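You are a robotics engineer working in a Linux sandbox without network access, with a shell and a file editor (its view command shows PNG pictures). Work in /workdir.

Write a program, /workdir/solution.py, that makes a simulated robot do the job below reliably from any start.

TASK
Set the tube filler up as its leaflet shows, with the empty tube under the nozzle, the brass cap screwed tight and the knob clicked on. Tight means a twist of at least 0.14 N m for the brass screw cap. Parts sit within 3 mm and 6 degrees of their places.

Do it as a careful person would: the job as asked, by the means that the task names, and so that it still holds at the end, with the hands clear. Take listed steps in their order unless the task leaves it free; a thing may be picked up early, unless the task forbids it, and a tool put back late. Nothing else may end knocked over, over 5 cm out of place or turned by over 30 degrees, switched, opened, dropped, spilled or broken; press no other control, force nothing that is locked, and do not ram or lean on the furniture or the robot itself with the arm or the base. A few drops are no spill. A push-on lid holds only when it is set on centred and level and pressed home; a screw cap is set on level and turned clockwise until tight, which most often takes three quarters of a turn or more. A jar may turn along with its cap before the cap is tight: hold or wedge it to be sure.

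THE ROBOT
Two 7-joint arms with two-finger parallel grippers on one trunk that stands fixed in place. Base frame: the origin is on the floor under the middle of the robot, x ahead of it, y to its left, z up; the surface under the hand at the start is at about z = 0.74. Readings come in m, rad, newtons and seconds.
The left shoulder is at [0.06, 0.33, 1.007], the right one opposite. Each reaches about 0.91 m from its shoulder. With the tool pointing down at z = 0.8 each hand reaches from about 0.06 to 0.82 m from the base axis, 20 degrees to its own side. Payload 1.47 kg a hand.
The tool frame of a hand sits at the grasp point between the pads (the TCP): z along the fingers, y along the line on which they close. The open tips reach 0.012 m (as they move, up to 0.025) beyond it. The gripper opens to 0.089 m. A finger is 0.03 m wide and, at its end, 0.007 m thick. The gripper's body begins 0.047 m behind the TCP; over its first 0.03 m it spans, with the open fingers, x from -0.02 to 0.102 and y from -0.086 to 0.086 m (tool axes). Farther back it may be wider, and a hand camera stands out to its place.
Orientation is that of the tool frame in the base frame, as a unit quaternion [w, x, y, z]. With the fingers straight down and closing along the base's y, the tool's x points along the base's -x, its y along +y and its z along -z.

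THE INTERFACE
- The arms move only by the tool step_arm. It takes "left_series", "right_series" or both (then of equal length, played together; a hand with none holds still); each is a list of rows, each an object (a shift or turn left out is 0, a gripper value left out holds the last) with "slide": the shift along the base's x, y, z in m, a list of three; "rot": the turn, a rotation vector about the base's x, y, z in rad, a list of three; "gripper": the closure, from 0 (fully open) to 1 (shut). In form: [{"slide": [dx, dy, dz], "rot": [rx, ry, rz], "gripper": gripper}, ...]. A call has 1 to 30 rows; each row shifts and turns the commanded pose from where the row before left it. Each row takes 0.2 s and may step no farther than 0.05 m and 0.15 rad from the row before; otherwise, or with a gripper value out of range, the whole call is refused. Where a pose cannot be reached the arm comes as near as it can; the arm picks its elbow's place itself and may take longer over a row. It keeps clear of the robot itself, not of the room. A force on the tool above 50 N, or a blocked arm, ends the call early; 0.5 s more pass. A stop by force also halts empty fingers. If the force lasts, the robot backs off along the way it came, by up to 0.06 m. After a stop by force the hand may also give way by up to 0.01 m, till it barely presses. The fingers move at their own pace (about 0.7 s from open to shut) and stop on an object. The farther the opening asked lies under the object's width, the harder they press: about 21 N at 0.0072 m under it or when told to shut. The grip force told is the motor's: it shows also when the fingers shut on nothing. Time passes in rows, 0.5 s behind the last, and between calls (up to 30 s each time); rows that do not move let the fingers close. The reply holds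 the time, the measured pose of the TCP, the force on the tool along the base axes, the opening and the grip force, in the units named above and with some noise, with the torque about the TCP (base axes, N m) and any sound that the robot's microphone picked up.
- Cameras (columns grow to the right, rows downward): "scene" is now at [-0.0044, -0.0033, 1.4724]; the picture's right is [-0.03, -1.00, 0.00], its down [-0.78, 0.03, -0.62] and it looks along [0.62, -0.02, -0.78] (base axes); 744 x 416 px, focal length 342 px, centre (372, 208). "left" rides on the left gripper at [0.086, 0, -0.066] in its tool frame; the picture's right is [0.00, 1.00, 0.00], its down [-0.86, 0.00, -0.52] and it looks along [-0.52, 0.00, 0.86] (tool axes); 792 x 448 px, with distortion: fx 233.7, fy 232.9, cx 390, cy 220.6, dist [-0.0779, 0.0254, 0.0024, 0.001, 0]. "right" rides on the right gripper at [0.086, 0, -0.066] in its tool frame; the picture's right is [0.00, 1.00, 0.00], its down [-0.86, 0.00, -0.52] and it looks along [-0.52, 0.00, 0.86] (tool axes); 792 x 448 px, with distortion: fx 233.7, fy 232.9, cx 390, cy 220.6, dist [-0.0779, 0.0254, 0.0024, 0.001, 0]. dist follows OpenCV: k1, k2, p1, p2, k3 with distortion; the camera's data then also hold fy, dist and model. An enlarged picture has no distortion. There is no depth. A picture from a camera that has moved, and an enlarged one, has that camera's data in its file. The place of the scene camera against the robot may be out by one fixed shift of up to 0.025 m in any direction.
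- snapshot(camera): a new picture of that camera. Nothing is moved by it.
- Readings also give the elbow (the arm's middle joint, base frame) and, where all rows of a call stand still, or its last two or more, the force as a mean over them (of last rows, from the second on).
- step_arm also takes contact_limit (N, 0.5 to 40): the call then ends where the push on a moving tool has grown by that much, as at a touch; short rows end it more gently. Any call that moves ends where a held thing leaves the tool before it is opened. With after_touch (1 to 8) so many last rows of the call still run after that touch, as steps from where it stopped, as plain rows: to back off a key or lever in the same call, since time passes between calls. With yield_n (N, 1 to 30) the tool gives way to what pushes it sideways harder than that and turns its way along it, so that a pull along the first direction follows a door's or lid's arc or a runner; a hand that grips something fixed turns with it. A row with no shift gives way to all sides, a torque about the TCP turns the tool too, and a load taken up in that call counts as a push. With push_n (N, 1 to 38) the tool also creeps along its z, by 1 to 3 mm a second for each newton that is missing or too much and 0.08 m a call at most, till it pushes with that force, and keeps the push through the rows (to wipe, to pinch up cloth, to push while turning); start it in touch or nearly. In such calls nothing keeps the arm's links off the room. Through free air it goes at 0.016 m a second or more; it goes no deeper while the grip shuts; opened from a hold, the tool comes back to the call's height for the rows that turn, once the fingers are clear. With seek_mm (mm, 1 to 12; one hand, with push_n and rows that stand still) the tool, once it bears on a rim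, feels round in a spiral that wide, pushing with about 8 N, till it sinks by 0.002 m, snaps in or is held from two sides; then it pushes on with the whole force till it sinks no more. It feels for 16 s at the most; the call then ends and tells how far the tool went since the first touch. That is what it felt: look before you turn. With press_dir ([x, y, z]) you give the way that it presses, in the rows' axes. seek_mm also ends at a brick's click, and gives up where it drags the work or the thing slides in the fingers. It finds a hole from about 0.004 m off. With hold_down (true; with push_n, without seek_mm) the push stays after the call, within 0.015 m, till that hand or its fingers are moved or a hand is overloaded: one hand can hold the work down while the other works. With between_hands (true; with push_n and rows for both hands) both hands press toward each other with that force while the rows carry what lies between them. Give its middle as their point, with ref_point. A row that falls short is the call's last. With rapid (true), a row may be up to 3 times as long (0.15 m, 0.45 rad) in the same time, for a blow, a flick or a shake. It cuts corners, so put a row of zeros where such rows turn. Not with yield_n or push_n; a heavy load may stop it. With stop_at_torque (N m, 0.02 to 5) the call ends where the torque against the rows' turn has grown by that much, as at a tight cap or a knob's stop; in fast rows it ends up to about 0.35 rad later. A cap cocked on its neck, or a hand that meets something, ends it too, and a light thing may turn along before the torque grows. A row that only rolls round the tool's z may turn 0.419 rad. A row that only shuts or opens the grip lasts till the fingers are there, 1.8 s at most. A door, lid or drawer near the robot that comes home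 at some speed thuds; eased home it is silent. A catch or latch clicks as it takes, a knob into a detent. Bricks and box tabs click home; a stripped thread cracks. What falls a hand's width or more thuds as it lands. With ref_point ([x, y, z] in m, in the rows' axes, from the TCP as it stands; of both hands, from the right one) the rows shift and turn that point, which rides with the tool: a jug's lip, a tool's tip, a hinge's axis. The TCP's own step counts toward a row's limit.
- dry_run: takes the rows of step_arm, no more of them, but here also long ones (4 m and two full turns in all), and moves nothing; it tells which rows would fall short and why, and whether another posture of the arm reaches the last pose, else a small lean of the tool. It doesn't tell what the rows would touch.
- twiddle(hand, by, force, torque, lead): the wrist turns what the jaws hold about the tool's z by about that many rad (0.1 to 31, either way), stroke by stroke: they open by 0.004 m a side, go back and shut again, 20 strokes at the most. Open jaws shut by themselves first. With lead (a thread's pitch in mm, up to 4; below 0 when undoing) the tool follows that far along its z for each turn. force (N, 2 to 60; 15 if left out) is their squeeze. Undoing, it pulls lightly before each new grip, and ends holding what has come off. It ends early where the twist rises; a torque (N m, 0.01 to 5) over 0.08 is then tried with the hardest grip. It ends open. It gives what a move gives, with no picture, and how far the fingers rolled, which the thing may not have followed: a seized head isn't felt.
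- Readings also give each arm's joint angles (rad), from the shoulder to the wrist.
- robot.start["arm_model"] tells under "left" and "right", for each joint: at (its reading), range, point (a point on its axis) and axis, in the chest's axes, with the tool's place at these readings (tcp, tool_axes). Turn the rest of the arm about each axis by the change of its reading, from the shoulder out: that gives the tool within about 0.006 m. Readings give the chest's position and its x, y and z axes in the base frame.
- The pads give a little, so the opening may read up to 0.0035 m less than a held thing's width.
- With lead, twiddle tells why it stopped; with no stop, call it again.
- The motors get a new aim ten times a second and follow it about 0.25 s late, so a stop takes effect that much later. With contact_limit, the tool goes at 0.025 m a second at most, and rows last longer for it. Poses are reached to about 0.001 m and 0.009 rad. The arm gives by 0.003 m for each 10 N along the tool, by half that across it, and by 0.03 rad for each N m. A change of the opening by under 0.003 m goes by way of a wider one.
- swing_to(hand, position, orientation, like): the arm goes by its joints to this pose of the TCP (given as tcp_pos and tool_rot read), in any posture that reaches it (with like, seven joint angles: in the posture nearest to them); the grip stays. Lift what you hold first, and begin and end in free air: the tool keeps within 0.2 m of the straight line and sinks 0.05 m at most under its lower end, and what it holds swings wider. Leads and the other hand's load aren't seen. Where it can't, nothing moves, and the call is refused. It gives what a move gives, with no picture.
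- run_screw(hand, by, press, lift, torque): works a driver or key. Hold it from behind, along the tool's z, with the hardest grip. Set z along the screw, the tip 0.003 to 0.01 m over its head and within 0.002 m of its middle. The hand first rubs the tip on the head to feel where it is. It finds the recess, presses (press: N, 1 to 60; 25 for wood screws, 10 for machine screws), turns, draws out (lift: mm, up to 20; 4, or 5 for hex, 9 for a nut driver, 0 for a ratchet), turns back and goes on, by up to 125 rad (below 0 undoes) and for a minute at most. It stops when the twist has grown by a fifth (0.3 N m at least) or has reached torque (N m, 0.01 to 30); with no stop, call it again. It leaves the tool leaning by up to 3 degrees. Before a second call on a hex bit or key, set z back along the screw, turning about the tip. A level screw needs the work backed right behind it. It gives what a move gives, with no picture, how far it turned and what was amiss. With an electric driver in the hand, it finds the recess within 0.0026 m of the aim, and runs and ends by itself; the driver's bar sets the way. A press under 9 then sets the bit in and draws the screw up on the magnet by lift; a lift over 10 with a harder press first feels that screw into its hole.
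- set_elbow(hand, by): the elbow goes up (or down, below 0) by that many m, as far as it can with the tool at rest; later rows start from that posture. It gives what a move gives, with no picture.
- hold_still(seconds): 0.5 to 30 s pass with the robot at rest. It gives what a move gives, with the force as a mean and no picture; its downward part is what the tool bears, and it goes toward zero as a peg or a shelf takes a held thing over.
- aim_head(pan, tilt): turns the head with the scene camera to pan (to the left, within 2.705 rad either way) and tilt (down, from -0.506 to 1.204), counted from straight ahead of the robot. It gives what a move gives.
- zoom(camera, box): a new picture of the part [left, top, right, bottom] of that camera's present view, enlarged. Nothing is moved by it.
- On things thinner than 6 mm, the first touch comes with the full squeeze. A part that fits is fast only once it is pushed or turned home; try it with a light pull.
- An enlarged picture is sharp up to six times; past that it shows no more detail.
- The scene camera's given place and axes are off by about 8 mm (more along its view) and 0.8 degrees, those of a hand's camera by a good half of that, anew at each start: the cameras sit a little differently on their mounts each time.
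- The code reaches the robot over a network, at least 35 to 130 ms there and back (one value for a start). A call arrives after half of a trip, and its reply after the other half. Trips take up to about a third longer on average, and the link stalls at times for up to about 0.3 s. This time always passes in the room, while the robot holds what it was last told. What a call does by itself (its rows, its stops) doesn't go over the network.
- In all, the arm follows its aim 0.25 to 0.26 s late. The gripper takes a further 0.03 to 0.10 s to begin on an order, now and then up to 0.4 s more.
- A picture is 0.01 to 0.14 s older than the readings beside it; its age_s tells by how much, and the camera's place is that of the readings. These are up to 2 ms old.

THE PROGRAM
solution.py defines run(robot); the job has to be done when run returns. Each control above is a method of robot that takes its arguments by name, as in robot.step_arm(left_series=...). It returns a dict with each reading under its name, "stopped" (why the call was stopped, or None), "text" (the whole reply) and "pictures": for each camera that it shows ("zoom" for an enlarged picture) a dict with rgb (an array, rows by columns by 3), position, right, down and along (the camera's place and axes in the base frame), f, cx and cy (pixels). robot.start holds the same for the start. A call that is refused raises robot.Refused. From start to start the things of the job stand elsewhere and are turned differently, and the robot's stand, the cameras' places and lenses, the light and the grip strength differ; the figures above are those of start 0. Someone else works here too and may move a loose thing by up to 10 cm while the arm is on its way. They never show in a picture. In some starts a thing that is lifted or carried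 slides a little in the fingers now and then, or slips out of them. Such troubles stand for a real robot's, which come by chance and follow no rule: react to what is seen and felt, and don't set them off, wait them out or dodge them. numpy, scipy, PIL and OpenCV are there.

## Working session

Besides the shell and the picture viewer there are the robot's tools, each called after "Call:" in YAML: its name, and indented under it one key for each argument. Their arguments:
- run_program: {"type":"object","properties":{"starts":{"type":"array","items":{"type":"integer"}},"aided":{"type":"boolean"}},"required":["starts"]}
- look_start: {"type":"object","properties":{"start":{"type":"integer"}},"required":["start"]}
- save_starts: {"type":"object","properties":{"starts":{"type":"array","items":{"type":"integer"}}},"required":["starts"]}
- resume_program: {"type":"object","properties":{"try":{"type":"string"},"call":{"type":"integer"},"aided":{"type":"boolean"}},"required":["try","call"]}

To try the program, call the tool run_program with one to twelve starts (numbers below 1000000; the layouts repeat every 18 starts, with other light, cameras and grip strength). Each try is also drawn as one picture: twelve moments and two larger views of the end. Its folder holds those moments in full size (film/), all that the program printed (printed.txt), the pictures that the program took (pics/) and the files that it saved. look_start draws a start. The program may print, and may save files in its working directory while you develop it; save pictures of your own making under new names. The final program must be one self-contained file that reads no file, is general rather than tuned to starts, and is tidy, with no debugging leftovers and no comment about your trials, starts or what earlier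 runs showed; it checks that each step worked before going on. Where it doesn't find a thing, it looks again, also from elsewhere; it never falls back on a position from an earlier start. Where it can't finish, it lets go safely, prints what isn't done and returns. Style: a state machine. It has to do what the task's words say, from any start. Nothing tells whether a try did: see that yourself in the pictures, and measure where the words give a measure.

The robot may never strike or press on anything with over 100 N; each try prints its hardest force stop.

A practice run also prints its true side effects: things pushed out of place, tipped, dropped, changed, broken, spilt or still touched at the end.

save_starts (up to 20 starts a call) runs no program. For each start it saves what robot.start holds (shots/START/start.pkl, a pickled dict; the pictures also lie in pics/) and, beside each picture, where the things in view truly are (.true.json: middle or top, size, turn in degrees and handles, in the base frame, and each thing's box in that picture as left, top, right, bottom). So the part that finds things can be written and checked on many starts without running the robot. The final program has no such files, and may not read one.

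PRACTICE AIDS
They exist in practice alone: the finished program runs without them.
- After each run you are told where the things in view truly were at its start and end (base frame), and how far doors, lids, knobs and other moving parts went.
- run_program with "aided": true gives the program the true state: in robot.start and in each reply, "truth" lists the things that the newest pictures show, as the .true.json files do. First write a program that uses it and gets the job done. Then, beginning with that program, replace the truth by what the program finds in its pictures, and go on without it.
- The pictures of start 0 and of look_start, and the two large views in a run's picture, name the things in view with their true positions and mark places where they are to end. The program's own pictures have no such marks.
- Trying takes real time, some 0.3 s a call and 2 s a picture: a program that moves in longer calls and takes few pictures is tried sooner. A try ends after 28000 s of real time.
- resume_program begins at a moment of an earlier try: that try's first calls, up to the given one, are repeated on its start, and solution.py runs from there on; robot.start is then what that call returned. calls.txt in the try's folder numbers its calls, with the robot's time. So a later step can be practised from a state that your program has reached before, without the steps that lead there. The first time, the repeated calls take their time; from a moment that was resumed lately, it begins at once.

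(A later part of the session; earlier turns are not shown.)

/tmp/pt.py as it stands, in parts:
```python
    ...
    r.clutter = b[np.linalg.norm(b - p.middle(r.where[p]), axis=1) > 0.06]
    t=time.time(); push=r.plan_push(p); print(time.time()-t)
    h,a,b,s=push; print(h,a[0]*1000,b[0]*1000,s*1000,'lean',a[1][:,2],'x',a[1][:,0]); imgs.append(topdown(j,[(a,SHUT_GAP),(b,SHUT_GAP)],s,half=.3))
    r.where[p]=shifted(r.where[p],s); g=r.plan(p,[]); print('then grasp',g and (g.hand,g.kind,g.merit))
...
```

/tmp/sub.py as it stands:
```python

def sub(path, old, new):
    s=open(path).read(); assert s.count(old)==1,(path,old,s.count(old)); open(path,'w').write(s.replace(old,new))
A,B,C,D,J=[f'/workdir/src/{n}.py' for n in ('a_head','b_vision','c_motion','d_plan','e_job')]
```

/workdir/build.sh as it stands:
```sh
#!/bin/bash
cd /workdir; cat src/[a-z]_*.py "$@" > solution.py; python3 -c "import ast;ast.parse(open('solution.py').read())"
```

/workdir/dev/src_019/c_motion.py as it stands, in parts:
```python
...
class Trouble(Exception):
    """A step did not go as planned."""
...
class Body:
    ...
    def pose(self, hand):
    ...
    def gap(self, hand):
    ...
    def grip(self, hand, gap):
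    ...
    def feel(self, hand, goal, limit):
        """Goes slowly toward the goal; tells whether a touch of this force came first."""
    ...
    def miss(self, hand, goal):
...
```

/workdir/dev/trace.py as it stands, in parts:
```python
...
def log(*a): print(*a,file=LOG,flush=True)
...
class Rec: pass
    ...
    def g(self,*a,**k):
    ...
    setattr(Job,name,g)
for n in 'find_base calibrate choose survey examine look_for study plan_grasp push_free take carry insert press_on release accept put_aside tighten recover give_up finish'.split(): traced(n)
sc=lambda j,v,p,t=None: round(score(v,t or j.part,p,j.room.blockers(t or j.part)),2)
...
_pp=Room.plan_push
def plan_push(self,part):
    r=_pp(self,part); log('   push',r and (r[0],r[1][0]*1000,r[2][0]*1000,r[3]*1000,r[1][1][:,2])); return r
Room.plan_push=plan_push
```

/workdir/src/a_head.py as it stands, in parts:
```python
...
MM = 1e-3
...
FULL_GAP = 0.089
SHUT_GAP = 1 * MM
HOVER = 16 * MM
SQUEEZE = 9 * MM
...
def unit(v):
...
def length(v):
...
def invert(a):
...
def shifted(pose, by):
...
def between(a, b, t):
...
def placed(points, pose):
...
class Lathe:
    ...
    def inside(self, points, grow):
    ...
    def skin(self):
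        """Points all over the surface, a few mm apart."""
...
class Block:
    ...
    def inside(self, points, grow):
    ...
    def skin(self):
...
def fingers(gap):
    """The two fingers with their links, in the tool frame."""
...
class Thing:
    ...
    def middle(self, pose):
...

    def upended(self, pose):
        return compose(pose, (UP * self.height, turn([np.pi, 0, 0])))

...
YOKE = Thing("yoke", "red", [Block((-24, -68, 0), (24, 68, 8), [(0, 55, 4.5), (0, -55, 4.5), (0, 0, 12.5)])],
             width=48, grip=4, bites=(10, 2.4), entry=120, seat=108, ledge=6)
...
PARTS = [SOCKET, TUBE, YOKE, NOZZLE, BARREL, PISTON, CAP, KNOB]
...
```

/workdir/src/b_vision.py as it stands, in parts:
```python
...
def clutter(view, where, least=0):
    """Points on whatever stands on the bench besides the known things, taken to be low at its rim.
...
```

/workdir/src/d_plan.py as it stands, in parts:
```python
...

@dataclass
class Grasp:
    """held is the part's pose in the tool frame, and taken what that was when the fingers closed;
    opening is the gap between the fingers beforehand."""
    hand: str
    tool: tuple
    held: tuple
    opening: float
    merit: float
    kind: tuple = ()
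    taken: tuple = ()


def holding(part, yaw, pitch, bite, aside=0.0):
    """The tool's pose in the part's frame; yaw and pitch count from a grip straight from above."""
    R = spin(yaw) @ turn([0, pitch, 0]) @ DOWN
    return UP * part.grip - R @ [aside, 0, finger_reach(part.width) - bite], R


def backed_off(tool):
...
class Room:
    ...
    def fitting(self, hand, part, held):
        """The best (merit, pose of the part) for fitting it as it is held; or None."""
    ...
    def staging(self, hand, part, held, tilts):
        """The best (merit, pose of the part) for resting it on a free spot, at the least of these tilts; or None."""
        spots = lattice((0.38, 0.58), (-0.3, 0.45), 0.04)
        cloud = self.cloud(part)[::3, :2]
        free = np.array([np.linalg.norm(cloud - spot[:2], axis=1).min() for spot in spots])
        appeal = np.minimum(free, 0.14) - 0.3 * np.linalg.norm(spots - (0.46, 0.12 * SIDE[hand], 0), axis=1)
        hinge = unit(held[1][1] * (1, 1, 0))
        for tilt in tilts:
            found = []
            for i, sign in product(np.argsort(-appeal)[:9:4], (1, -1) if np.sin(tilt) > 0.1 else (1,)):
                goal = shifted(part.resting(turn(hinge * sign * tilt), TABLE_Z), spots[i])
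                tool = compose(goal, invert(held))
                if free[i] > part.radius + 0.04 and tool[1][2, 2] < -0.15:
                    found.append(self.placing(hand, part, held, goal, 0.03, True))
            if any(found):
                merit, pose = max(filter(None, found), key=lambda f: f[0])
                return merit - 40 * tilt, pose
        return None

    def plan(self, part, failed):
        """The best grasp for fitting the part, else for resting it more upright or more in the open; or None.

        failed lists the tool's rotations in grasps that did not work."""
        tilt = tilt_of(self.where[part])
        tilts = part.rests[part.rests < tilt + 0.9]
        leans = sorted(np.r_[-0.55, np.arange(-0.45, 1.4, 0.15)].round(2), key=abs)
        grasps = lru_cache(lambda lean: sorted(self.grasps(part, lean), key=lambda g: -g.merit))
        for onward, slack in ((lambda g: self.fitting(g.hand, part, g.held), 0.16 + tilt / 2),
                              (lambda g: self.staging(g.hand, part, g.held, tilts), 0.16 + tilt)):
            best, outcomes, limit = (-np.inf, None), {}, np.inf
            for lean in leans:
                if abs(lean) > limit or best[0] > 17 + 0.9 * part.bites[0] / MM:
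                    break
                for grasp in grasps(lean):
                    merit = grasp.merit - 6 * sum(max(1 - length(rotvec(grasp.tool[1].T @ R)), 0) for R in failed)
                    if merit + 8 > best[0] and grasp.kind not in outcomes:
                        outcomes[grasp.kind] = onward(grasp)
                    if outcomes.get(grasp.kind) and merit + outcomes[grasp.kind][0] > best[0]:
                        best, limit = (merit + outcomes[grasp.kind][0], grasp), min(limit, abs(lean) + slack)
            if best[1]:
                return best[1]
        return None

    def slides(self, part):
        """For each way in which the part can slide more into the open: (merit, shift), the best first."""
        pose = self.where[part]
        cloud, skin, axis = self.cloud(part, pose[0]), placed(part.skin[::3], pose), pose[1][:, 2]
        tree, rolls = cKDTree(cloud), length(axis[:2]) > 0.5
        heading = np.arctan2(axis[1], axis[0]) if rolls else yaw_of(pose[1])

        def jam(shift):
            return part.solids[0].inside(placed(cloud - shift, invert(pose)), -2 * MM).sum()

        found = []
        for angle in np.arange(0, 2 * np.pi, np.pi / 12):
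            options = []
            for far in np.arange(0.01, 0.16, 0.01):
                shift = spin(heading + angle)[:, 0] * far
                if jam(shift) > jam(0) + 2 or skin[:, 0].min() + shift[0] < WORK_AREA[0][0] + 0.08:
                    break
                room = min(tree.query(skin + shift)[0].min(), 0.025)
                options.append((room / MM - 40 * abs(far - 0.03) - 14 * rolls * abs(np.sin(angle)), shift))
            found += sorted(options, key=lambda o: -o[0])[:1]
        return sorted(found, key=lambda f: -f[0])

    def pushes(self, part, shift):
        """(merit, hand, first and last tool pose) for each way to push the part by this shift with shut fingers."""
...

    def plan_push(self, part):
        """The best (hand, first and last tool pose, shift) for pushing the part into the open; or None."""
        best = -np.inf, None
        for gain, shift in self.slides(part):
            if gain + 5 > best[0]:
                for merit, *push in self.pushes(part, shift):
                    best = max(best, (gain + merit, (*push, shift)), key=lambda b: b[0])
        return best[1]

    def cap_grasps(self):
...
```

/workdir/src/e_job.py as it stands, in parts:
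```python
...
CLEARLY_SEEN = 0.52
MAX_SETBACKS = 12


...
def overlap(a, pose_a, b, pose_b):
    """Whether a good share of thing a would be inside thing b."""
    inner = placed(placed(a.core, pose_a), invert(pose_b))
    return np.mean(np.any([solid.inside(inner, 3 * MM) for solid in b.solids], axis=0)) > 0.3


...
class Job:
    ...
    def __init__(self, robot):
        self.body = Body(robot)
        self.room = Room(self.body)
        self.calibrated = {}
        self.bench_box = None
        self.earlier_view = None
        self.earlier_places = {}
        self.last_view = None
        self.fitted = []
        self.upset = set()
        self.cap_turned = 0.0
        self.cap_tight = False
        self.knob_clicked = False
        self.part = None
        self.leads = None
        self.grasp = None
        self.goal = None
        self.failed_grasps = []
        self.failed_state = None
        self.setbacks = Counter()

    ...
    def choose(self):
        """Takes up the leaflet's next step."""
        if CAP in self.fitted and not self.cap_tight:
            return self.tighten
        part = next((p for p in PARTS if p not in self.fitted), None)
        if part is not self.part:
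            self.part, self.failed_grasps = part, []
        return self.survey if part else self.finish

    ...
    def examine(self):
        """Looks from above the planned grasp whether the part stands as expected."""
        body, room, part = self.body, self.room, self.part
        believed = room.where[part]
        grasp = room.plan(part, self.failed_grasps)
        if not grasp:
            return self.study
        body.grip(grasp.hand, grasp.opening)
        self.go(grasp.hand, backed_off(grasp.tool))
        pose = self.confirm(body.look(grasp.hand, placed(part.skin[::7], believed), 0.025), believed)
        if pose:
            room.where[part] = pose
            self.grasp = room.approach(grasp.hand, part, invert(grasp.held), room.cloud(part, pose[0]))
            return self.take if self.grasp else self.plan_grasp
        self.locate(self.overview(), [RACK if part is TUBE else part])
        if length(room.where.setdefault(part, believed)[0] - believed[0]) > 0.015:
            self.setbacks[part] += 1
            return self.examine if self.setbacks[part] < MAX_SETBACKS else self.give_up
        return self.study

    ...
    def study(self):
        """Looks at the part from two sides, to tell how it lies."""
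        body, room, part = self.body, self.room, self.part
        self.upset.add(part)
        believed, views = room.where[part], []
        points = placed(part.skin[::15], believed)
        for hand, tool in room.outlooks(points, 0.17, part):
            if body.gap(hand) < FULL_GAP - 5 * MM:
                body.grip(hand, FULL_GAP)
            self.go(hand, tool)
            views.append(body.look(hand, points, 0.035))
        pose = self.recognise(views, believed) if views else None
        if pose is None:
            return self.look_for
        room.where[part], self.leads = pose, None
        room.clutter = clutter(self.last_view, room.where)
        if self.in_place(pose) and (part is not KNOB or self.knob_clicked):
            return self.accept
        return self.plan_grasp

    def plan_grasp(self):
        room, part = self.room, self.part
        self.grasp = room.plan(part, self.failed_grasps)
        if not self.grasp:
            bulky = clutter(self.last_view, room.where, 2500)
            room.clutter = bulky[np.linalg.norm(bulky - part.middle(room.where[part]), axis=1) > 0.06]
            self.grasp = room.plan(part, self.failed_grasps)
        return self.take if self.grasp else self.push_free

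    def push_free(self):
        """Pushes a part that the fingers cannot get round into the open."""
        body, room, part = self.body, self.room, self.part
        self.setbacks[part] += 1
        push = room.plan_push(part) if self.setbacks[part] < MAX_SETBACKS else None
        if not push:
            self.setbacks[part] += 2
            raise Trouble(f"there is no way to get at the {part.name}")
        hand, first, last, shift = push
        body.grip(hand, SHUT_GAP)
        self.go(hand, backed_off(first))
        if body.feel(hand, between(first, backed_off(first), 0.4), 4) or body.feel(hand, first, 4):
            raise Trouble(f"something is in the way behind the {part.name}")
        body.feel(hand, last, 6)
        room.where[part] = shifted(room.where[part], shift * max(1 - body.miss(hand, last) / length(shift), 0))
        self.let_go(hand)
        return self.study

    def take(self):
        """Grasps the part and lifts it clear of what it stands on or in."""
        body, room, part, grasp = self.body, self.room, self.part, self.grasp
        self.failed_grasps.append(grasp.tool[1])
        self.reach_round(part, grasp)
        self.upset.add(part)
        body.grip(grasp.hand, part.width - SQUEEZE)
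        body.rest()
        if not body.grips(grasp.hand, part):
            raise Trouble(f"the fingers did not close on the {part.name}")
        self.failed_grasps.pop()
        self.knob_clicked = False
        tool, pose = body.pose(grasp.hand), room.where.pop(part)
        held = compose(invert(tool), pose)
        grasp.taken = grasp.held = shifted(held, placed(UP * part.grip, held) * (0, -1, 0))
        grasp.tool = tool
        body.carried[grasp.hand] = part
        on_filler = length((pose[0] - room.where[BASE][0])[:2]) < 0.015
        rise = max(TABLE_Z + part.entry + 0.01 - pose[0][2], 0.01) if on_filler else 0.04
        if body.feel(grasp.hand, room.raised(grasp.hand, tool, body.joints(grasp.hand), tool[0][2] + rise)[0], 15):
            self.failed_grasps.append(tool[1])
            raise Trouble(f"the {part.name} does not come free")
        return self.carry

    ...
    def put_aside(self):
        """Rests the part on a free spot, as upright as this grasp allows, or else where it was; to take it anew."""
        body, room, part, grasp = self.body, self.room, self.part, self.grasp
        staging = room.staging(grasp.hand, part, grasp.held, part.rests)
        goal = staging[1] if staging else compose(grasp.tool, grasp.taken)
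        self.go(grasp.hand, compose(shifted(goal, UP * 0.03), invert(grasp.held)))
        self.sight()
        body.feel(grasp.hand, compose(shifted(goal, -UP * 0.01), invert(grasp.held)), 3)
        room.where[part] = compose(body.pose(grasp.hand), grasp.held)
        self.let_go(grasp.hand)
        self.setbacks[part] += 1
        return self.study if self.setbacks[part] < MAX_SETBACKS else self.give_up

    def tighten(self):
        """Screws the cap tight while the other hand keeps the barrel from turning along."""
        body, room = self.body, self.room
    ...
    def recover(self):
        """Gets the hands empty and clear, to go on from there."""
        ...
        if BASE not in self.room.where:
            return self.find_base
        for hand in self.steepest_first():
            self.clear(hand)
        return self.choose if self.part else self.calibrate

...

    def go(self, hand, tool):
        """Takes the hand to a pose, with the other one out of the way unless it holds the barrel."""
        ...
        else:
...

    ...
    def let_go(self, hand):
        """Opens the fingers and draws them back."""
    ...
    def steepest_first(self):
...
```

View /tmp/m.png

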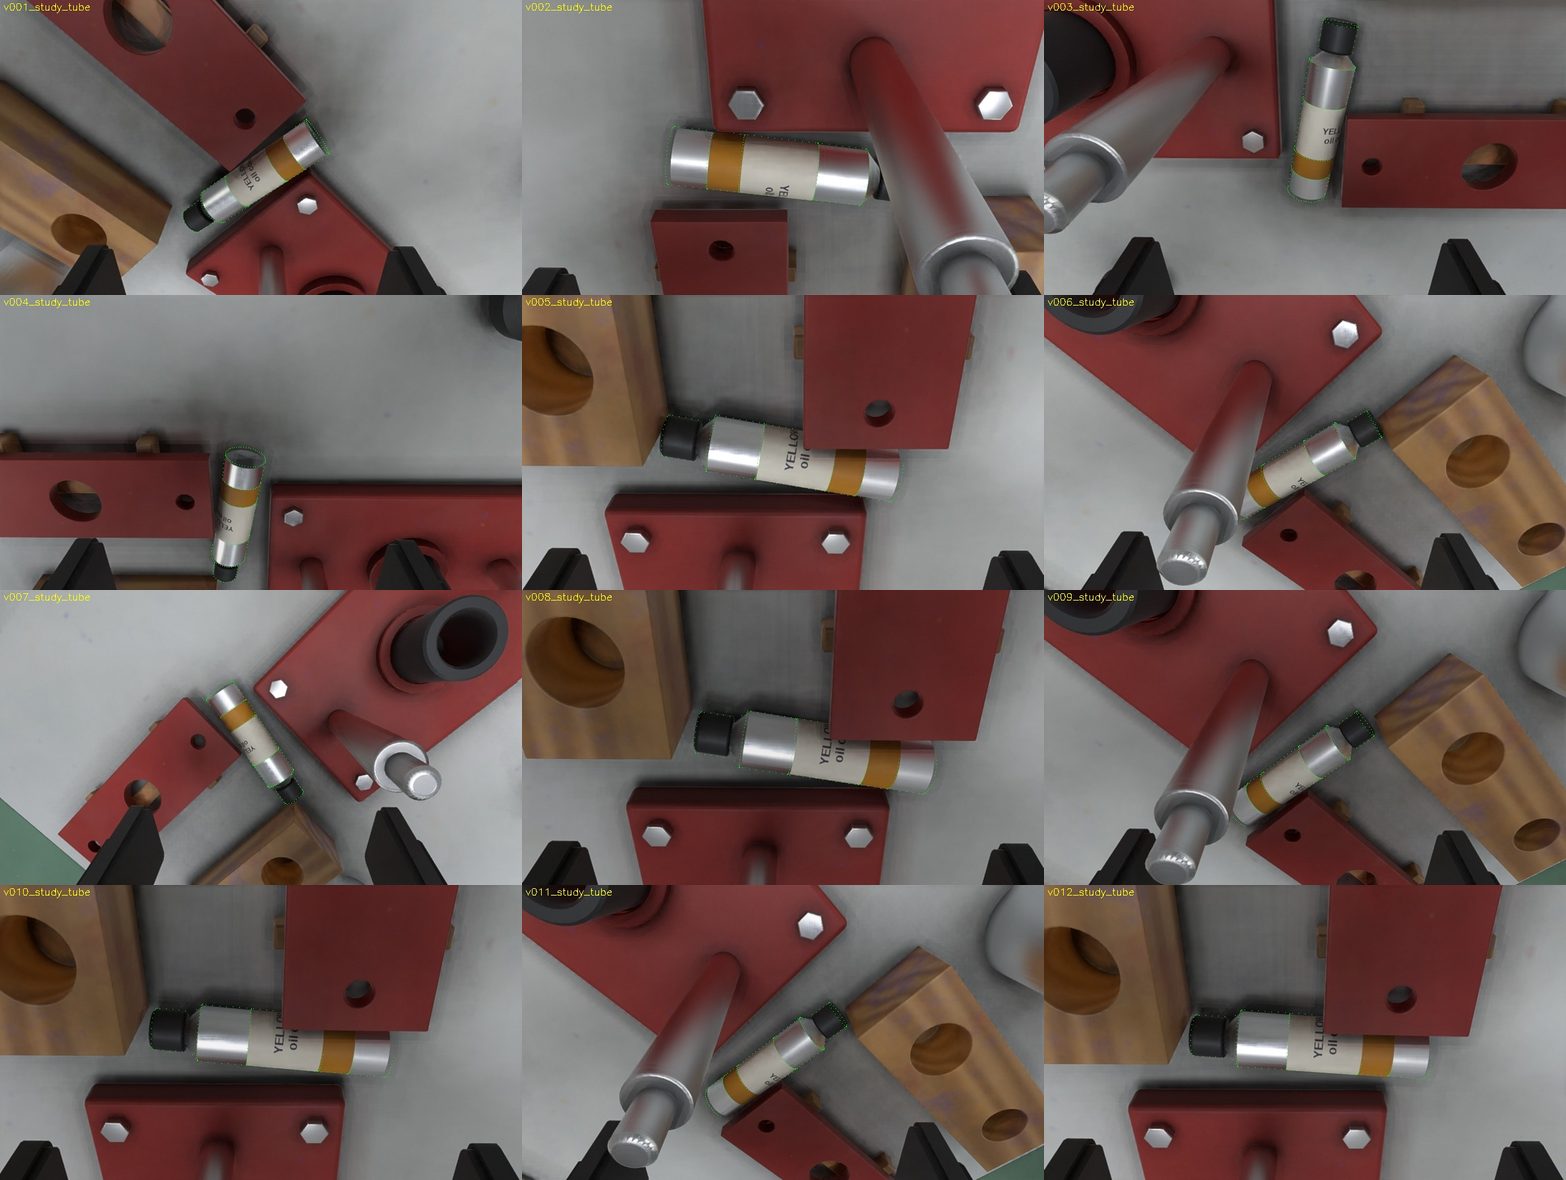

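```bash
cd /workdir && python3 - <<'E'
exec(open('/tmp/sub.py').read())
sub(A,"SHUT_GAP = 1 * MM\n","")
sub(A,'''    def upended(self, pose):''','''    def holds(self, points, pose, grow):
        """Which of the points lie inside the thing."""
        points = placed(points, invert(pose))
        return np.any([solid.inside(points, grow) for solid in self.solids], axis=0)

    def upended(self, pose):''')
s=open(D).read().replace("SHUT_GAP","0"); open(D,'w').write(s)
sub(D,'''            return part.solids[0].inside(placed(cloud - shift, invert(pose)), -2 * MM).sum()
''','''            return np.array([part.holds(self.clutter - shift, pose, 0).sum()] + [
                thing.holds(skin + shift, at, -2 * MM).sum() for thing, at in self.where.items() if thing is not part])
''')
sub(D,"placed(part.skin[::3], pose), pose[1][:, 2]","placed(part.skin, pose), pose[1][:, 2]")
sub(D,"        found = []\n        for angle in np.arange(0, 2 * np.pi, np.pi / 12):\n            options = []","        found, at_first = [], jam(0)\n        for angle in np.arange(0, 2 * np.pi, np.pi / 12):\n            options = []")
sub(D,"if jam(shift) > jam(0) + 2 or skin","if np.any(jam(shift) > at_first + 3) or skin")
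sub(D,'''    def plan_push(self, part):
        """The best (hand, first and last tool pose, shift) for pushing the part into the open; or None."""
        best = -np.inf, None
        for gain, shift in self.slides(part):
            if gain + 5 > best[0]:
                for merit, *push in self.pushes(part, shift):
                    best = max(best, (gain + merit, (*push, shift)), key=lambda b: b[0])
        return best[1]
''','''    def plan_push(self, part, tried):
        """The best push that brings the part into the open, unlike those tried from the same spot; or None."""
        best = None
        for gain, shift in self.slides(part):
            gain -= 12 * sum(length(push.spot - self.where[part][0]) < 0.02 and unit(push.shift) @ unit(shift) > 0.85
                             for push in tried)
            if not best or gain + 5 > best.merit:
                for merit, hand, first, last in self.pushes(part, shift):
                    if not best or gain + merit > best.merit:
                        best = Push(hand, first, last, self.where[part][0], shift, gain + merit)
        return best

    def neighbours(self, part, among):
        """Those of these things that stand within a finger's room of the part, the nearest first."""
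        tree = cKDTree(placed(part.skin, self.where[part]))
        gaps = {thing: tree.query(placed(thing.skin, self.where[thing]))[0].min()
                for thing in among if thing in self.where and thing is not part}
        return sorted((thing for thing in gaps if gaps[thing] < 0.04), key=gaps.get)
''')
sub(D,'''def holding(part''','''@dataclass
class Push:
    """The shut fingers go from the tool pose first to last, which moves the part at spot by shift."""
    hand: str
    first: tuple
    last: tuple
    spot: np.ndarray
    shift: np.ndarray
    merit: float


def holding(part''')
sub(D,'''    def plan(self, part, failed):''','''    def plan(self, part, failed, to_fit=True):''')
sub(D,'''        for onward, slack in ((lambda g: self.fitting(g.hand, part, g.held), 0.16 + tilt / 2),
                              (lambda g: self.staging(g.hand, part, g.held, tilts), 0.16 + tilt)):
''','''        aims = [(lambda g: self.fitting(g.hand, part, g.held), 0.16 + tilt / 2)] * to_fit
        for onward, slack in aims + [(lambda g: self.staging(g.hand, part, g.held, tilts), 0.16 + tilt)]:
''')
sub(J,'''    inner = placed(placed(a.core, pose_a), invert(pose_b))
    return np.mean(np.any([solid.inside(inner, 3 * MM) for solid in b.solids], axis=0)) > 0.3
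''','''    return b.holds(placed(a.core, pose_a), pose_b, 3 * MM).mean() > 0.3
''')
s=open(J).read()
a=s.index("    def plan_grasp(self"); b=s.index("    def take(self")
s=s[:a]+'''    def plan_grasp(self):
        room, part = self.room, self.part
        self.grasp = self.best_grasp()
        if not self.grasp:
            bulky = clutter(self.last_view, room.where, 2500)
            room.clutter = bulky[np.linalg.norm(bulky - part.middle(room.where[part]), axis=1) > 0.06]
            self.grasp = self.best_grasp()
        return self.take if self.grasp else self.make_room

    def make_room(self):
        """Where the fingers cannot get round the part: picks a push for it, or a loose neighbour to set aside."""
        room, part = self.room, self.part
        self.setbacks[part] += 1
        if part is not self.in_the_way and self.setbacks[part] < MAX_SETBACKS:
            push = room.plan_push(part, self.pushes)
            if not push or push.merit < GOOD_PUSH:
                loose = room.neighbours(part, [p for p in PARTS if p not in self.fitted and p not in self.upset])
                self.in_the_way = next((p for p in loose if room.plan(p, [], to_fit=False)), None)
                if self.in_the_way:
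                    return self.choose
            if push:
                self.pushes.append(push)
                return self.push_free
        self.setbacks[part] += 2
        raise Trouble(f"there is no way to get at the {part.name}")

    def push_free(self):
        """Pushes the part into the open with the shut fingers."""
        body, room, part, push = self.body, self.room, self.part, self.pushes[-1]
        hand, over = push.hand, backed_off(push.first)
        body.grip(hand, 0)
        self.go(hand, over)
        if body.feel(hand, between(push.first, over, 0.4), 4) or body.feel(hand, push.first, 4):
            raise Trouble(f"something is in the way behind the {part.name}")
        body.feel(hand, push.last, 8)
        share = max(1 - body.miss(hand, push.last) / length(push.shift), 0)
        room.where[part] = shifted(room.where[part], push.shift * share)
        body.feel(hand, backed_off(shifted(body.pose(hand), -unit(push.shift) * 3 * MM)), 8)
        self.let_go(hand)
        return self.study

'''+s[b:]
open(J,'w').write(s)
sub(J,"MAX_SETBACKS = 12\n","GOOD_PUSH = 8\nMAX_SETBACKS = 12\n")
sub(J,"        self.leads = None\n        self.grasp = None\n","        self.in_the_way = None\n        self.leads = None\n        self.pushes = []\n        self.grasp = None\n")
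sub(J,"        part = next((p for p in PARTS if p not in self.fitted), None)","        part = self.in_the_way or next((p for p in PARTS if p not in self.fitted), None)")
sub(J,"        grasp = room.plan(part, self.failed_grasps)\n        if not grasp:","        grasp = self.best_grasp()\n        if not grasp:")
sub(J,"""            raise Trouble(f"the {part.name} does not come free")
        return self.carry""","""            raise Trouble(f"the {part.name} does not come free")
        return self.put_aside if part is self.in_the_way else self.carry""")
sub(J,"""        self.let_go(grasp.hand)
        self.setbacks[part] += 1
""","""        self.let_go(grasp.hand)
        if part is self.in_the_way:
            self.in_the_way = None
            return self.choose
        self.setbacks[part] += 1
""")
sub(J,'''            return self.find_base
        for hand in self.steepest_first():''','''            return self.find_base
        self.in_the_way = None
        for hand in self.steepest_first():''')
sub(J,'''            if body.gap(hand) < FULL_GAP - 5 * MM:
                body.grip(hand, FULL_GAP)
            self.go(hand, tool)
''','''            self.go(hand, tool)
            if body.gap(hand) < FULL_GAP - 5 * MM:
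                body.grip(hand, FULL_GAP)
''')
sub(J,'''    def go(self, hand, tool):''','''    def best_grasp(self):
        return self.room.plan(self.part, self.failed_grasps, to_fit=self.part is not self.in_the_way)

    def go(self, hand, tool):''')
sub('dev/trace.py','plan_grasp push_free','plan_grasp make_room push_free')
sub('dev/trace.py',"""def plan_push(self,part):
    r=_pp(self,part); log('   push',r and (r[0],r[1][0]*1000,r[2][0]*1000,r[3]*1000,r[1][1][:,2])); return r""","""def plan_push(self,part,tried):
    r=_pp(self,part,tried); log('   push',r and (r.hand,r.first[0]*1000,r.last[0]*1000,r.shift*1000,r.first[1][:,2],round(r.merit,1))); return r""")
sub('/tmp/pt.py',"push=r.plan_push(p); print(time.time()-t)\n    h,a,b,s=push;","push=r.plan_push(p,[]); print(time.time()-t,push.merit,[n.name for n in r.neighbours(p,PARTS)],r.plan(YOKE,[],False))\n    h,a,b,s=push.hand,push.first,push.last,push.shift;")
sub('/tmp/pt.py',"(a,SHUT_GAP),(b,SHUT_GAP)","(a,0),(b,0)")
E
python3 /tmp/pt.py | cut -c1-200 | grep -v "^   "; ./build.sh dev/trace.py dev/e10.py
```

```text
runs/020_start27/state_0157_plan_grasp.pkl [549.7 146.4 750. ] tilt 90.0 az -95
4175 4208
2.795750141143799 12.876533368564715 ['yoke'] None
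left [553.235  44.608 780.1  ] [524.99  201.079 780.1  ] [-26.646 147.614   0.   ] lean [ 0.  0. -1.] x [ 0.178 -0.984  0.   ]
then grasp ('left', ('left', np.float64(-0.82), np.float64(0.005), -0.008, 0), np.float64(0.38214369485354904))
runs/020_start28/state_0543_plan_grasp.pkl [517.5  51.2 750. ] tilt 90.0 az -8
4470 4467
6.652185916900635 2.8998942676265465 ['yoke'] Grasp(hand='left', tool=(array([0.581, 0.124, 0.777]), array([[ 0.01, -1.  ,  0.  ],
right [499.449  37.293 779.818] [625.245  19.848 779.818] [ 99.052 -13.736   0.   ] lean [-0.021 -0.148 -0.989] x [ 0.136  0.979 -0.149]
then grasp ('right', ('right', np.float64(-1.57), np.float64(0.005), 0, 0), np.float64(13.048974679641729))
runs/020_start30/state_0167_plan_grasp.pkl [517.3  55.2 750. ] tilt 90.0 az 81
4326 4223
2.5478358268737793 17.689474078514454 ['yoke'] Grasp(hand='left', tool=(array([0.583, 0.081, 0.777]), array([[ 0.005, -1.   ,  0.   ],
left [526.163  34.507 770.1  ] [546.026 158.932 770.1  ] [ 18.917 118.5     0.   ] lean [ 0.  0. -1.] x [0.158 0.987 0.   ]
then grasp ('left', ('left', np.float64(-0.67), np.float64(0.005), -0.008, 0), np.float64(-3.8407841612140894))
```

Call:
resume_program:
  try: "020_start28"
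  call: 543

```text
start 28: the program ran to its end; ended at 2416 s after 171 calls; force stops 0; side effects: none; picture: runs/024_start28/film.png
truly, at the start (base frame, m): tube socket middle [0.661, 0.092, 0.761], turned -138.0 degrees; empty paint tube middle [0.489, 0.152, 0.785], turned -90.0 degrees; yoke middle [0.584, 0.128, 0.756], turned -90.0 degrees; brass nozzle middle [0.452, 0.254, 0.76], turned -28.0 degrees; steel barrel middle [0.425, 0.093, 0.771], turned -132.0 degrees; piston middle [0.407, -0.073, 0.781], turned -126.0 degrees; brass screw cap middle [0.466, -0.291, 0.747], turned -164.0 degrees; palm knob middle [0.677, -0.068, 0.752], turned -157.0 degrees; brass-gear roll middle [0.527, -0.43, 0.774], turned -90.0 degrees; two-gear roll middle [0.599, -0.425, 0.774], turned -90.0 degrees
truly, at the end (base frame, m): tube socket middle [0.534, -0.05, 0.775], turned 146.0 degrees; empty paint tube middle [0.534, -0.049, 0.8], turned -149.0 degrees; yoke middle [0.581, 0.299, 0.744], turned -60.0 degrees; brass nozzle middle [0.452, 0.254, 0.76], turned -28.0 degrees; steel barrel middle [0.425, 0.093, 0.771], turned -132.0 degrees; piston middle [0.407, -0.073, 0.781], turned -126.0 degrees; brass screw cap middle [0.466, -0.291, 0.747], turned -164.0 degrees; palm knob middle [0.677, -0.068, 0.752], turned -157.0 degrees; brass-gear roll middle [0.527, -0.43, 0.774], turned -90.0 degrees; two-gear roll middle [0.599, -0.425, 0.774], turned -90.0 degrees
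take: the empty tube slipped out of the right hand
```

```bash
cd /workdir && grep -v "^      #" runs/024_start28/log.txt | cut -c1-230
```

```text
== recover empty tube #2 t=1921.0 cpu=0
== choose empty tube #6 t=1935.6 cpu=0
== survey empty tube #6 t=1935.6 cpu=0
== study empty tube #7 t=1935.6 cpu=1
   recognise ['v001', 'v002'] [0.63, 0.54] [517.42  50.62 750.  ] tilt 90.0 az -7 believed [517.53  51.19 750.  ] tilt 90.0 az -8
== plan_grasp empty tube #16 t=1956.0 cpu=13
== make_room empty tube #16 t=1956.0 cpu=15
   push ('right', array([499.45,  36.58, 779.82]), array([625.39,  20.14, 779.82]), array([ 99.16, -12.94,   0.  ]), array([-0.02, -0.15, -0.99]), np.float64(2.3))
== choose empty tube #16 t=1956.0 cpu=23
== survey yoke #16 t=1956.0 cpu=23
== examine yoke #21 t=1991.7 cpu=23
   confirm v004 0.81 [582.74 128.61 752.  ] tilt 0.0 az -0 believed [580.82 123.54 752.  ] tilt 0.0 az 1
== take yoke #26 t=2003.3 cpu=24
   reached yoke left kind () lean 0.00 yaw 1.57 merit 14.6 [582.68 129.09 752.  ] tilt 0.0 az -0 0.78 held [ 0.    0.   24.72]
== put_aside yoke #35 t=2018.0 cpu=25
   sight v006 0.55 held [ 0.07  0.16 25.4 ] slid [ 0.02  0.17 -0.  ] pose [580.1 298.9 770. ] tilt 0.5 az 30 stack [0. 0. 0.]
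== choose yoke #42 t=2029.0 cpu=25
== survey empty tube #42 t=2029.0 cpu=25
== study empty tube #46 t=2036.3 cpu=25
   recognise ['v008', 'v009'] [0.55, 0.52] [517.23  51.42 750.  ] tilt 90.0 az -8 believed [517.42  50.62 750.  ] tilt 90.0 az -7
== plan_grasp empty tube #58 t=2061.4 cpu=74
== take empty tube #58 t=2061.4 cpu=79
   reached empty tube right kind ('right', np.float64(1.57), np.float64(0.0), 0, 0) lean 0.26 yaw 3.01 merit 1.3 [517.78  50.7  750.  ] tilt 90.0 az -8 0.67 held [-62.     0.    24.92]
!! TROUBLE the empty tube slipped out of the right hand
== recover empty tube #73 t=2128.9 cpu=79
== choose empty tube #77 t=2140.8 cpu=79
== survey empty tube #77 t=2140.8 cpu=79
== look_for empty tube #78 t=2140.8 cpu=80
   changes [array([569., 132.,   0.]), array([564., 283.,   0.]), array([525.,  26.,   0.])]
   matches v012 [('[518.33  52.26 750.  ] tilt 90.0 az 16', 0.46), ('[518.15  52.11 750.  ] tilt 90.0 az 16', 0.46), ('[508.72  49.99 762.  ] tilt 90.0 az 17', 0.42), ('[589.84  73.92 750.  ] tilt 90.0 az -165', 0.4)]
== study empty tube #79 t=2140.8 cpu=85
   recognise ['v013', 'v014'] [0.53, 0.68] [521.26  61.59 750.  ] tilt 90.0 az 13 believed [518.33  52.26 750.  ] tilt 90.0 az 16
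== plan_grasp empty tube #90 t=2171.2 cpu=96
== make_room empty tube #90 t=2171.2 cpu=99
   push ('left', array([623.32,  67.92, 770.1 ]), array([607.7 ,  64.44, 770.1 ]), array([-9.76, -2.17,  0.  ]), array([ 0.,  0., -1.]), np.float64(-0.5))
== push_free empty tube #90 t=2171.2 cpu=134
== study empty tube #100 t=2227.9 cpu=134
   recognise ['v015', 'v016'] [0.57, 0.54] [515.47  64.3  750.  ] tilt 90.0 az 6 believed [514.39  60.06 750.  ] tilt 90.0 az 13
== plan_grasp empty tube #111 t=2247.5 cpu=189
== take empty tube #111 t=2247.5 cpu=192
   reached empty tube right kind ('right', np.float64(1.57), np.float64(0.0), 0, 0) lean 0.26 yaw -3.05 merit 1.3 [515.96  64.45 750.  ] tilt 90.0 az 5 0.71 held [-62.    -0.    24.92]
== carry empty tube #126 t=2313.4 cpu=192
== put_aside empty tube #126 t=2313.4 cpu=192
   sight v018 0.72 held [-26.75   0.32  83.75] slid [35.64  0.18 57.26] pose [ 493.25 -178.71  724.05] tilt 34.6 az -16 stack [0. 0. 0.]
== study empty tube #134 t=2329.6 cpu=195
   recognise ['v019', 'v020'] [0.63, 0.53] [ 461.71 -162.2   750.  ] tilt 90.0 az -19 believed [ 468.61 -169.61  727.99] tilt 70.8 az -16
== plan_grasp empty tube #144 t=2345.4 cpu=212
== take empty tube #144 t=2345.4 cpu=214
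   reached empty tube right kind ('right', np.float64(-0.67), np.float64(0.005), -0.008, 0) lean 0.90 yaw -0.33 merit -7.4 [ 461.72 -161.55  750.  ] tilt 90.0 az -19 0.64 held [30.54  0.   68.48]
== carry empty tube #156 t=2385.0 cpu=215
   sight v022 0.42 held [29.95  0.32 68.65] slid [-0.09  0.36  0.17] pose [533.37 -48.99 811.45] tilt 0.5 az -16 stack [ 0.03  0.82 -0.  ]
== insert empty tube #161 t=2393.1 cpu=217
   lower True height 1.1 [ 0.22 -0.08]
== release empty tube #164 t=2401.4 cpu=217
   placed v023 True 0.59 [1.08 0.91 0.78] tilt 0.3
== accept empty tube #168 t=2406.0 cpu=217
END 2416.1 217.199292935
```

```bash
cd /workdir && cp -r src dev/src_024 && ./build.sh dev/trace.py dev/drops.py && cat dev/stats.py | head -40
```

```text
import glob,re,sys,collections
C=collections.defaultdict(list)
for f in sorted(glob.glob(f'runs/{sys.argv[1]}_start*/log.txt')):
    run=f.split('start')[1].split('/')[0]; part=None; n=0
    for l in open(f):
        if l.startswith('== '):
            w=l.split(' #')[0].split(); st,part=w[1],w[-1]
            if st in('study','put_aside','look_for','recover','give_up'): C['states '+st].append(run+':'+part)
        elif l.startswith('   lower False'): C['lower false'].append(f"{run}:{part}:{l.split()[3]}")
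        elif l.startswith('   placed'):
            w=l.split(); C['placed score '+part].append(float(w[3]))
            if w[2]!='True': C['placed false'].append(run+':'+part+l[15:60])
        elif l.startswith('   confirm'):
            w=l.split(); C['confirm '+part].append(w[2] if w[2]=='None' else float(w[2]))
        elif l.startswith('   sight'): C['sight '+part].append(float(l.split()[2]))
        elif 'twiddle keys' in l: C['twiddle '+run].append(re.search(r"rolled', ([-\d.]+)",l).group(1))
        elif l.startswith('END'): C['end'].append(run+':'+(re.search(r'(\d+\.\d*) *\] tilt',l) or [0,'?'])[1])
for k in sorted(C):
    v=C[k]
    if k.split()[0] in('placed','confirm','sight') and k!='placed false': print(k,sorted(x for x in v if x!='None')[:4],'None*%d'%v.count('None') if 'None' in v else '')
    elif not k.startswith('twiddle'): print(k,*v)
print('twiddle',[round(sum(map(float,C[k])),1) for k in C if k.startswith('twiddle')])
```

Call:
run_program:
  starts: [31,32,33,34]

```text
start 31: the program ran to its end; ended at 1816 s after 761 calls; force stops 0; side effects: none; picture: runs/025_start31/film.png
truly, at the start (base frame, m): tube socket middle [0.697, 0.149, 0.761], turned -30.0 degrees; empty paint tube middle [0.489, 0.202, 0.785], turned -90.0 degrees; yoke middle [0.584, 0.178, 0.756], turned -90.0 degrees; brass nozzle middle [0.348, 0.014, 0.76], turned -136.0 degrees; steel barrel middle [0.632, -0.124, 0.771], turned 179.0 degrees; piston middle [0.434, 0.019, 0.781], turned -62.0 degrees; brass screw cap middle [0.454, -0.209, 0.747], turned 31.0 degrees; palm knob middle [0.655, -0.019, 0.752], turned -60.0 degrees; brass-gear roll middle [0.527, -0.38, 0.774], turned -90.0 degrees
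truly, at the end (base frame, m): tube socket middle [0.534, 0.001, 0.775], turned -95.0 degrees; empty paint tube middle [0.534, 0.001, 0.8], turned -78.0 degrees; yoke middle [0.534, 0.001, 0.852], turned -90.0 degrees; brass nozzle middle [0.534, 0.001, 0.85], turned 27.0 degrees; steel barrel middle [0.535, 0.001, 0.893], turned 53.0 degrees; piston middle [0.535, 0.001, 0.912], turned -48.0 degrees; brass screw cap middle [0.535, 0.001, 0.922], turned 34.0 degrees; palm knob middle [0.535, 0.001, 0.953], turned 12.0 degrees; brass-gear roll middle [0.527, -0.38, 0.774], turned -90.0 degrees; two-gear roll middle [0.599, -0.375, 0.774], turned -90.0 degrees; bearing comb middle [0.549, -0.74, 0.759], turned -90.0 degrees
carry: the tube socket slipped out of the left hand
carry: the empty tube slipped out of the left hand
carry: the yoke slipped out of the left hand
carry: the brass nozzle slipped out of the right hand
carry: the steel barrel slipped out of the right hand
carry: the piston slipped out of the left hand
take: the piston is not between the fingers
carry: the brass screw cap slipped out of the left hand
carry: the palm knob slipped out of the right hand
take: the palm knob is not between the fingers
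take: the palm knob is not between the fingers
Done: all parts are fitted, the cap is tight and the knob is clicked on.

start 32: the program ran to its end; ended at 1850 s after 787 calls; force stops 0; side effects: none; picture: runs/025_start32/film.png
truly, at the start (base frame, m): tube socket middle [0.377, 0.095, 0.761], turned -154.0 degrees; empty paint tube middle [0.489, 0.202, 0.785], turned -90.0 degrees; yoke middle [0.584, 0.178, 0.756], turned -90.0 degrees; brass nozzle middle [0.371, 0.191, 0.76], turned 114.0 degrees; steel barrel middle [0.343, -0.168, 0.771], turned 127.0 degrees; piston middle [0.407, -0.083, 0.781], turned 68.0 degrees; brass screw cap middle [0.671, -0.081, 0.747], turned 143.0 degrees; palm knob middle [0.651, -0.206, 0.752], turned -105.0 degrees; brass-gear roll middle [0.527, -0.38, 0.774], turned -90.0 degrees
truly, at the end (base frame, m): tube socket middle [0.533, 0.0, 0.775], turned -141.0 degrees; empty paint tube middle [0.533, 0.0, 0.8], turned 84.0 degrees; yoke middle [0.534, 0.0, 0.852], turned -90.0 degrees; brass nozzle middle [0.534, -0.001, 0.85], turned 153.0 degrees; steel barrel middle [0.534, -0.001, 0.893], turned 168.0 degrees; piston middle [0.534, 0.0, 0.912], turned 102.0 degrees; brass screw cap middle [0.534, -0.001, 0.921], turned 127.0 degrees; palm knob middle [0.534, 0.0, 0.953], turned -38.0 degrees; brass-gear roll middle [0.527, -0.38, 0.774], turned -90.0 degrees; two-gear roll middle [0.599, -0.375, 0.774], turned -90.0 degrees; bearing comb middle [0.549, -0.74, 0.759], turned -90.0 degrees
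carry: the tube socket slipped out of the right hand
carry: the empty tube slipped out of the left hand
carry: the yoke slipped out of the left hand
carry: the brass nozzle slipped out of the right hand
carry: the steel barrel slipped out of the left hand
carry: the piston slipped out of the right hand
carry: the brass screw cap slipped out of the right hand
take: the brass screw cap slipped out of the right hand
carry: the palm knob slipped out of the right hand
Done: all parts are fitted, the cap is tight and the knob is clicked on.

start 33: the program ran to its end; ended at 2002 s after 698 calls; force stops 1, the hardest at 50 N; side effects: none; picture: runs/025_start33/film.png
truly, at the start (base frame, m): tube socket middle [0.671, -0.136, 0.761], turned 30.0 degrees; empty paint tube middle [0.489, 0.202, 0.785], turned -90.0 degrees; yoke middle [0.584, 0.178, 0.756], turned -90.0 degrees; brass nozzle middle [0.432, 0.039, 0.76], turned 19.0 degrees; steel barrel middle [0.671, 0.172, 0.771], turned 120.0 degrees; piston middle [0.389, -0.317, 0.781], turned 123.0 degrees; brass screw cap middle [0.473, -0.143, 0.747], turned -180.0 degrees; palm knob middle [0.604, -0.007, 0.752], turned -52.0 degrees; brass-gear roll middle [0.527, -0.38, 0.774], turned -90.0 degrees; two-gear roll middle [0.599, -0.375, 0.774], turned -90.0 degrees; black-gear roll middle [0.671, -0.372, 0.774], turned -90.0 degrees
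truly, at the end (base frame, m): tube socket middle [0.532, 0.012, 0.776], turned 61.0 degrees; empty paint tube middle [0.436, 0.017, 0.75], turned 152.0 degrees; yoke middle [0.584, 0.178, 0.756], turned -90.0 degrees; brass nozzle middle [0.343, 0.046, 0.76], turned 140.0 degrees; steel barrel middle [0.671, 0.172, 0.771], turned 120.0 degrees; piston middle [0.389, -0.317, 0.781], turned 123.0 degrees; brass screw cap middle [0.473, -0.143, 0.747], turned -180.0 degrees; palm knob middle [0.604, -0.007, 0.752], turned -52.0 degrees; brass-gear roll middle [0.527, -0.38, 0.774], turned -90.0 degrees; two-gear roll middle [0.599, -0.375, 0.774], turned -90.0 degrees; bearing comb middle [0.549, -0.74, 0.759], turned -90.0 degrees
carry: the tube socket slipped out of the right hand
carry: the empty tube slipped out of the left hand
look_for: the empty tube is nowhere to be seen
insert: the empty tube does not go into its place
put_aside: the left hand was stopped in row 5 (left hand): the force on the tool passed its limit at 50 N (the readings are from after the stop); the commanded pose is now the measured one
insert: the empty tube does not go into its place
insert: the empty tube does not go into its place
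Not done: fitting the empty tube, fitting the yoke, fitting the brass nozzle, fitting the steel barrel, fitting the piston, fitting the brass screw cap, fitting the palm knob, tightening the cap

start 34: the program ran to its end; ended at 948 s after 336 calls; force stops 0; side effects: none; picture: runs/025_start34/film.png
truly, at the start (base frame, m): tube socket middle [0.693, 0.162, 0.761], turned -135.0 degrees; empty paint tube middle [0.489, 0.252, 0.785], turned -90.0 degrees; yoke middle [0.584, 0.228, 0.756], turned -90.0 degrees; brass nozzle middle [0.596, 0.058, 0.76], turned 17.0 degrees; steel barrel middle [0.673, 0.021, 0.771], turned 75.0 degrees; piston middle [0.385, 0.014, 0.781], turned -120.0 degrees; brass screw cap middle [0.649, -0.062, 0.747], turned -59.0 degrees; palm knob middle [0.51, -0.139, 0.752], turned 67.0 degrees; brass-gear roll middle [0.527, -0.33, 0.774], turned -90.0 degrees; two-gear roll middle [0.599, -0.325, 0.774], turned -90.0 degrees; black-gear roll middle [0.671, -0.322, 0.774], turned -90.0 degrees
truly, at the end (base frame, m): tube socket middle [0.534, 0.05, 0.775], turned 76.0 degrees; empty paint tube middle [0.522, 0.175, 0.75], turned -4.0 degrees; yoke middle [0.58, 0.421, 0.744], turned -60.0 degrees; brass nozzle middle [0.596, 0.058, 0.76], turned 18.0 degrees; steel barrel middle [0.673, 0.021, 0.771], turned 75.0 degrees; piston middle [0.385, 0.014, 0.781], turned -120.0 degrees; brass screw cap middle [0.649, -0.062, 0.747], turned -59.0 degrees; palm knob middle [0.51, -0.139, 0.752], turned 67.0 degrees; brass-gear roll middle [0.527, -0.33, 0.774], turned -90.0 degrees; bearing comb middle [0.549, -0.69, 0.759], turned -90.0 degrees
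carry: the tube socket slipped out of the left hand
carry: the empty tube slipped out of the left hand
push_free: something is in the way behind the empty tube
push_free: something is in the way behind the empty tube
push_free: something is in the way behind the empty tube
push_free: something is in the way behind the empty tube
make_room: there is no way to get at the empty tube
Not done: fitting the empty tube, fitting the yoke, fitting the brass nozzle, fitting the steel barrel, fitting the piston, fitting the brass screw cap, fitting the palm knob, tightening the cap
```

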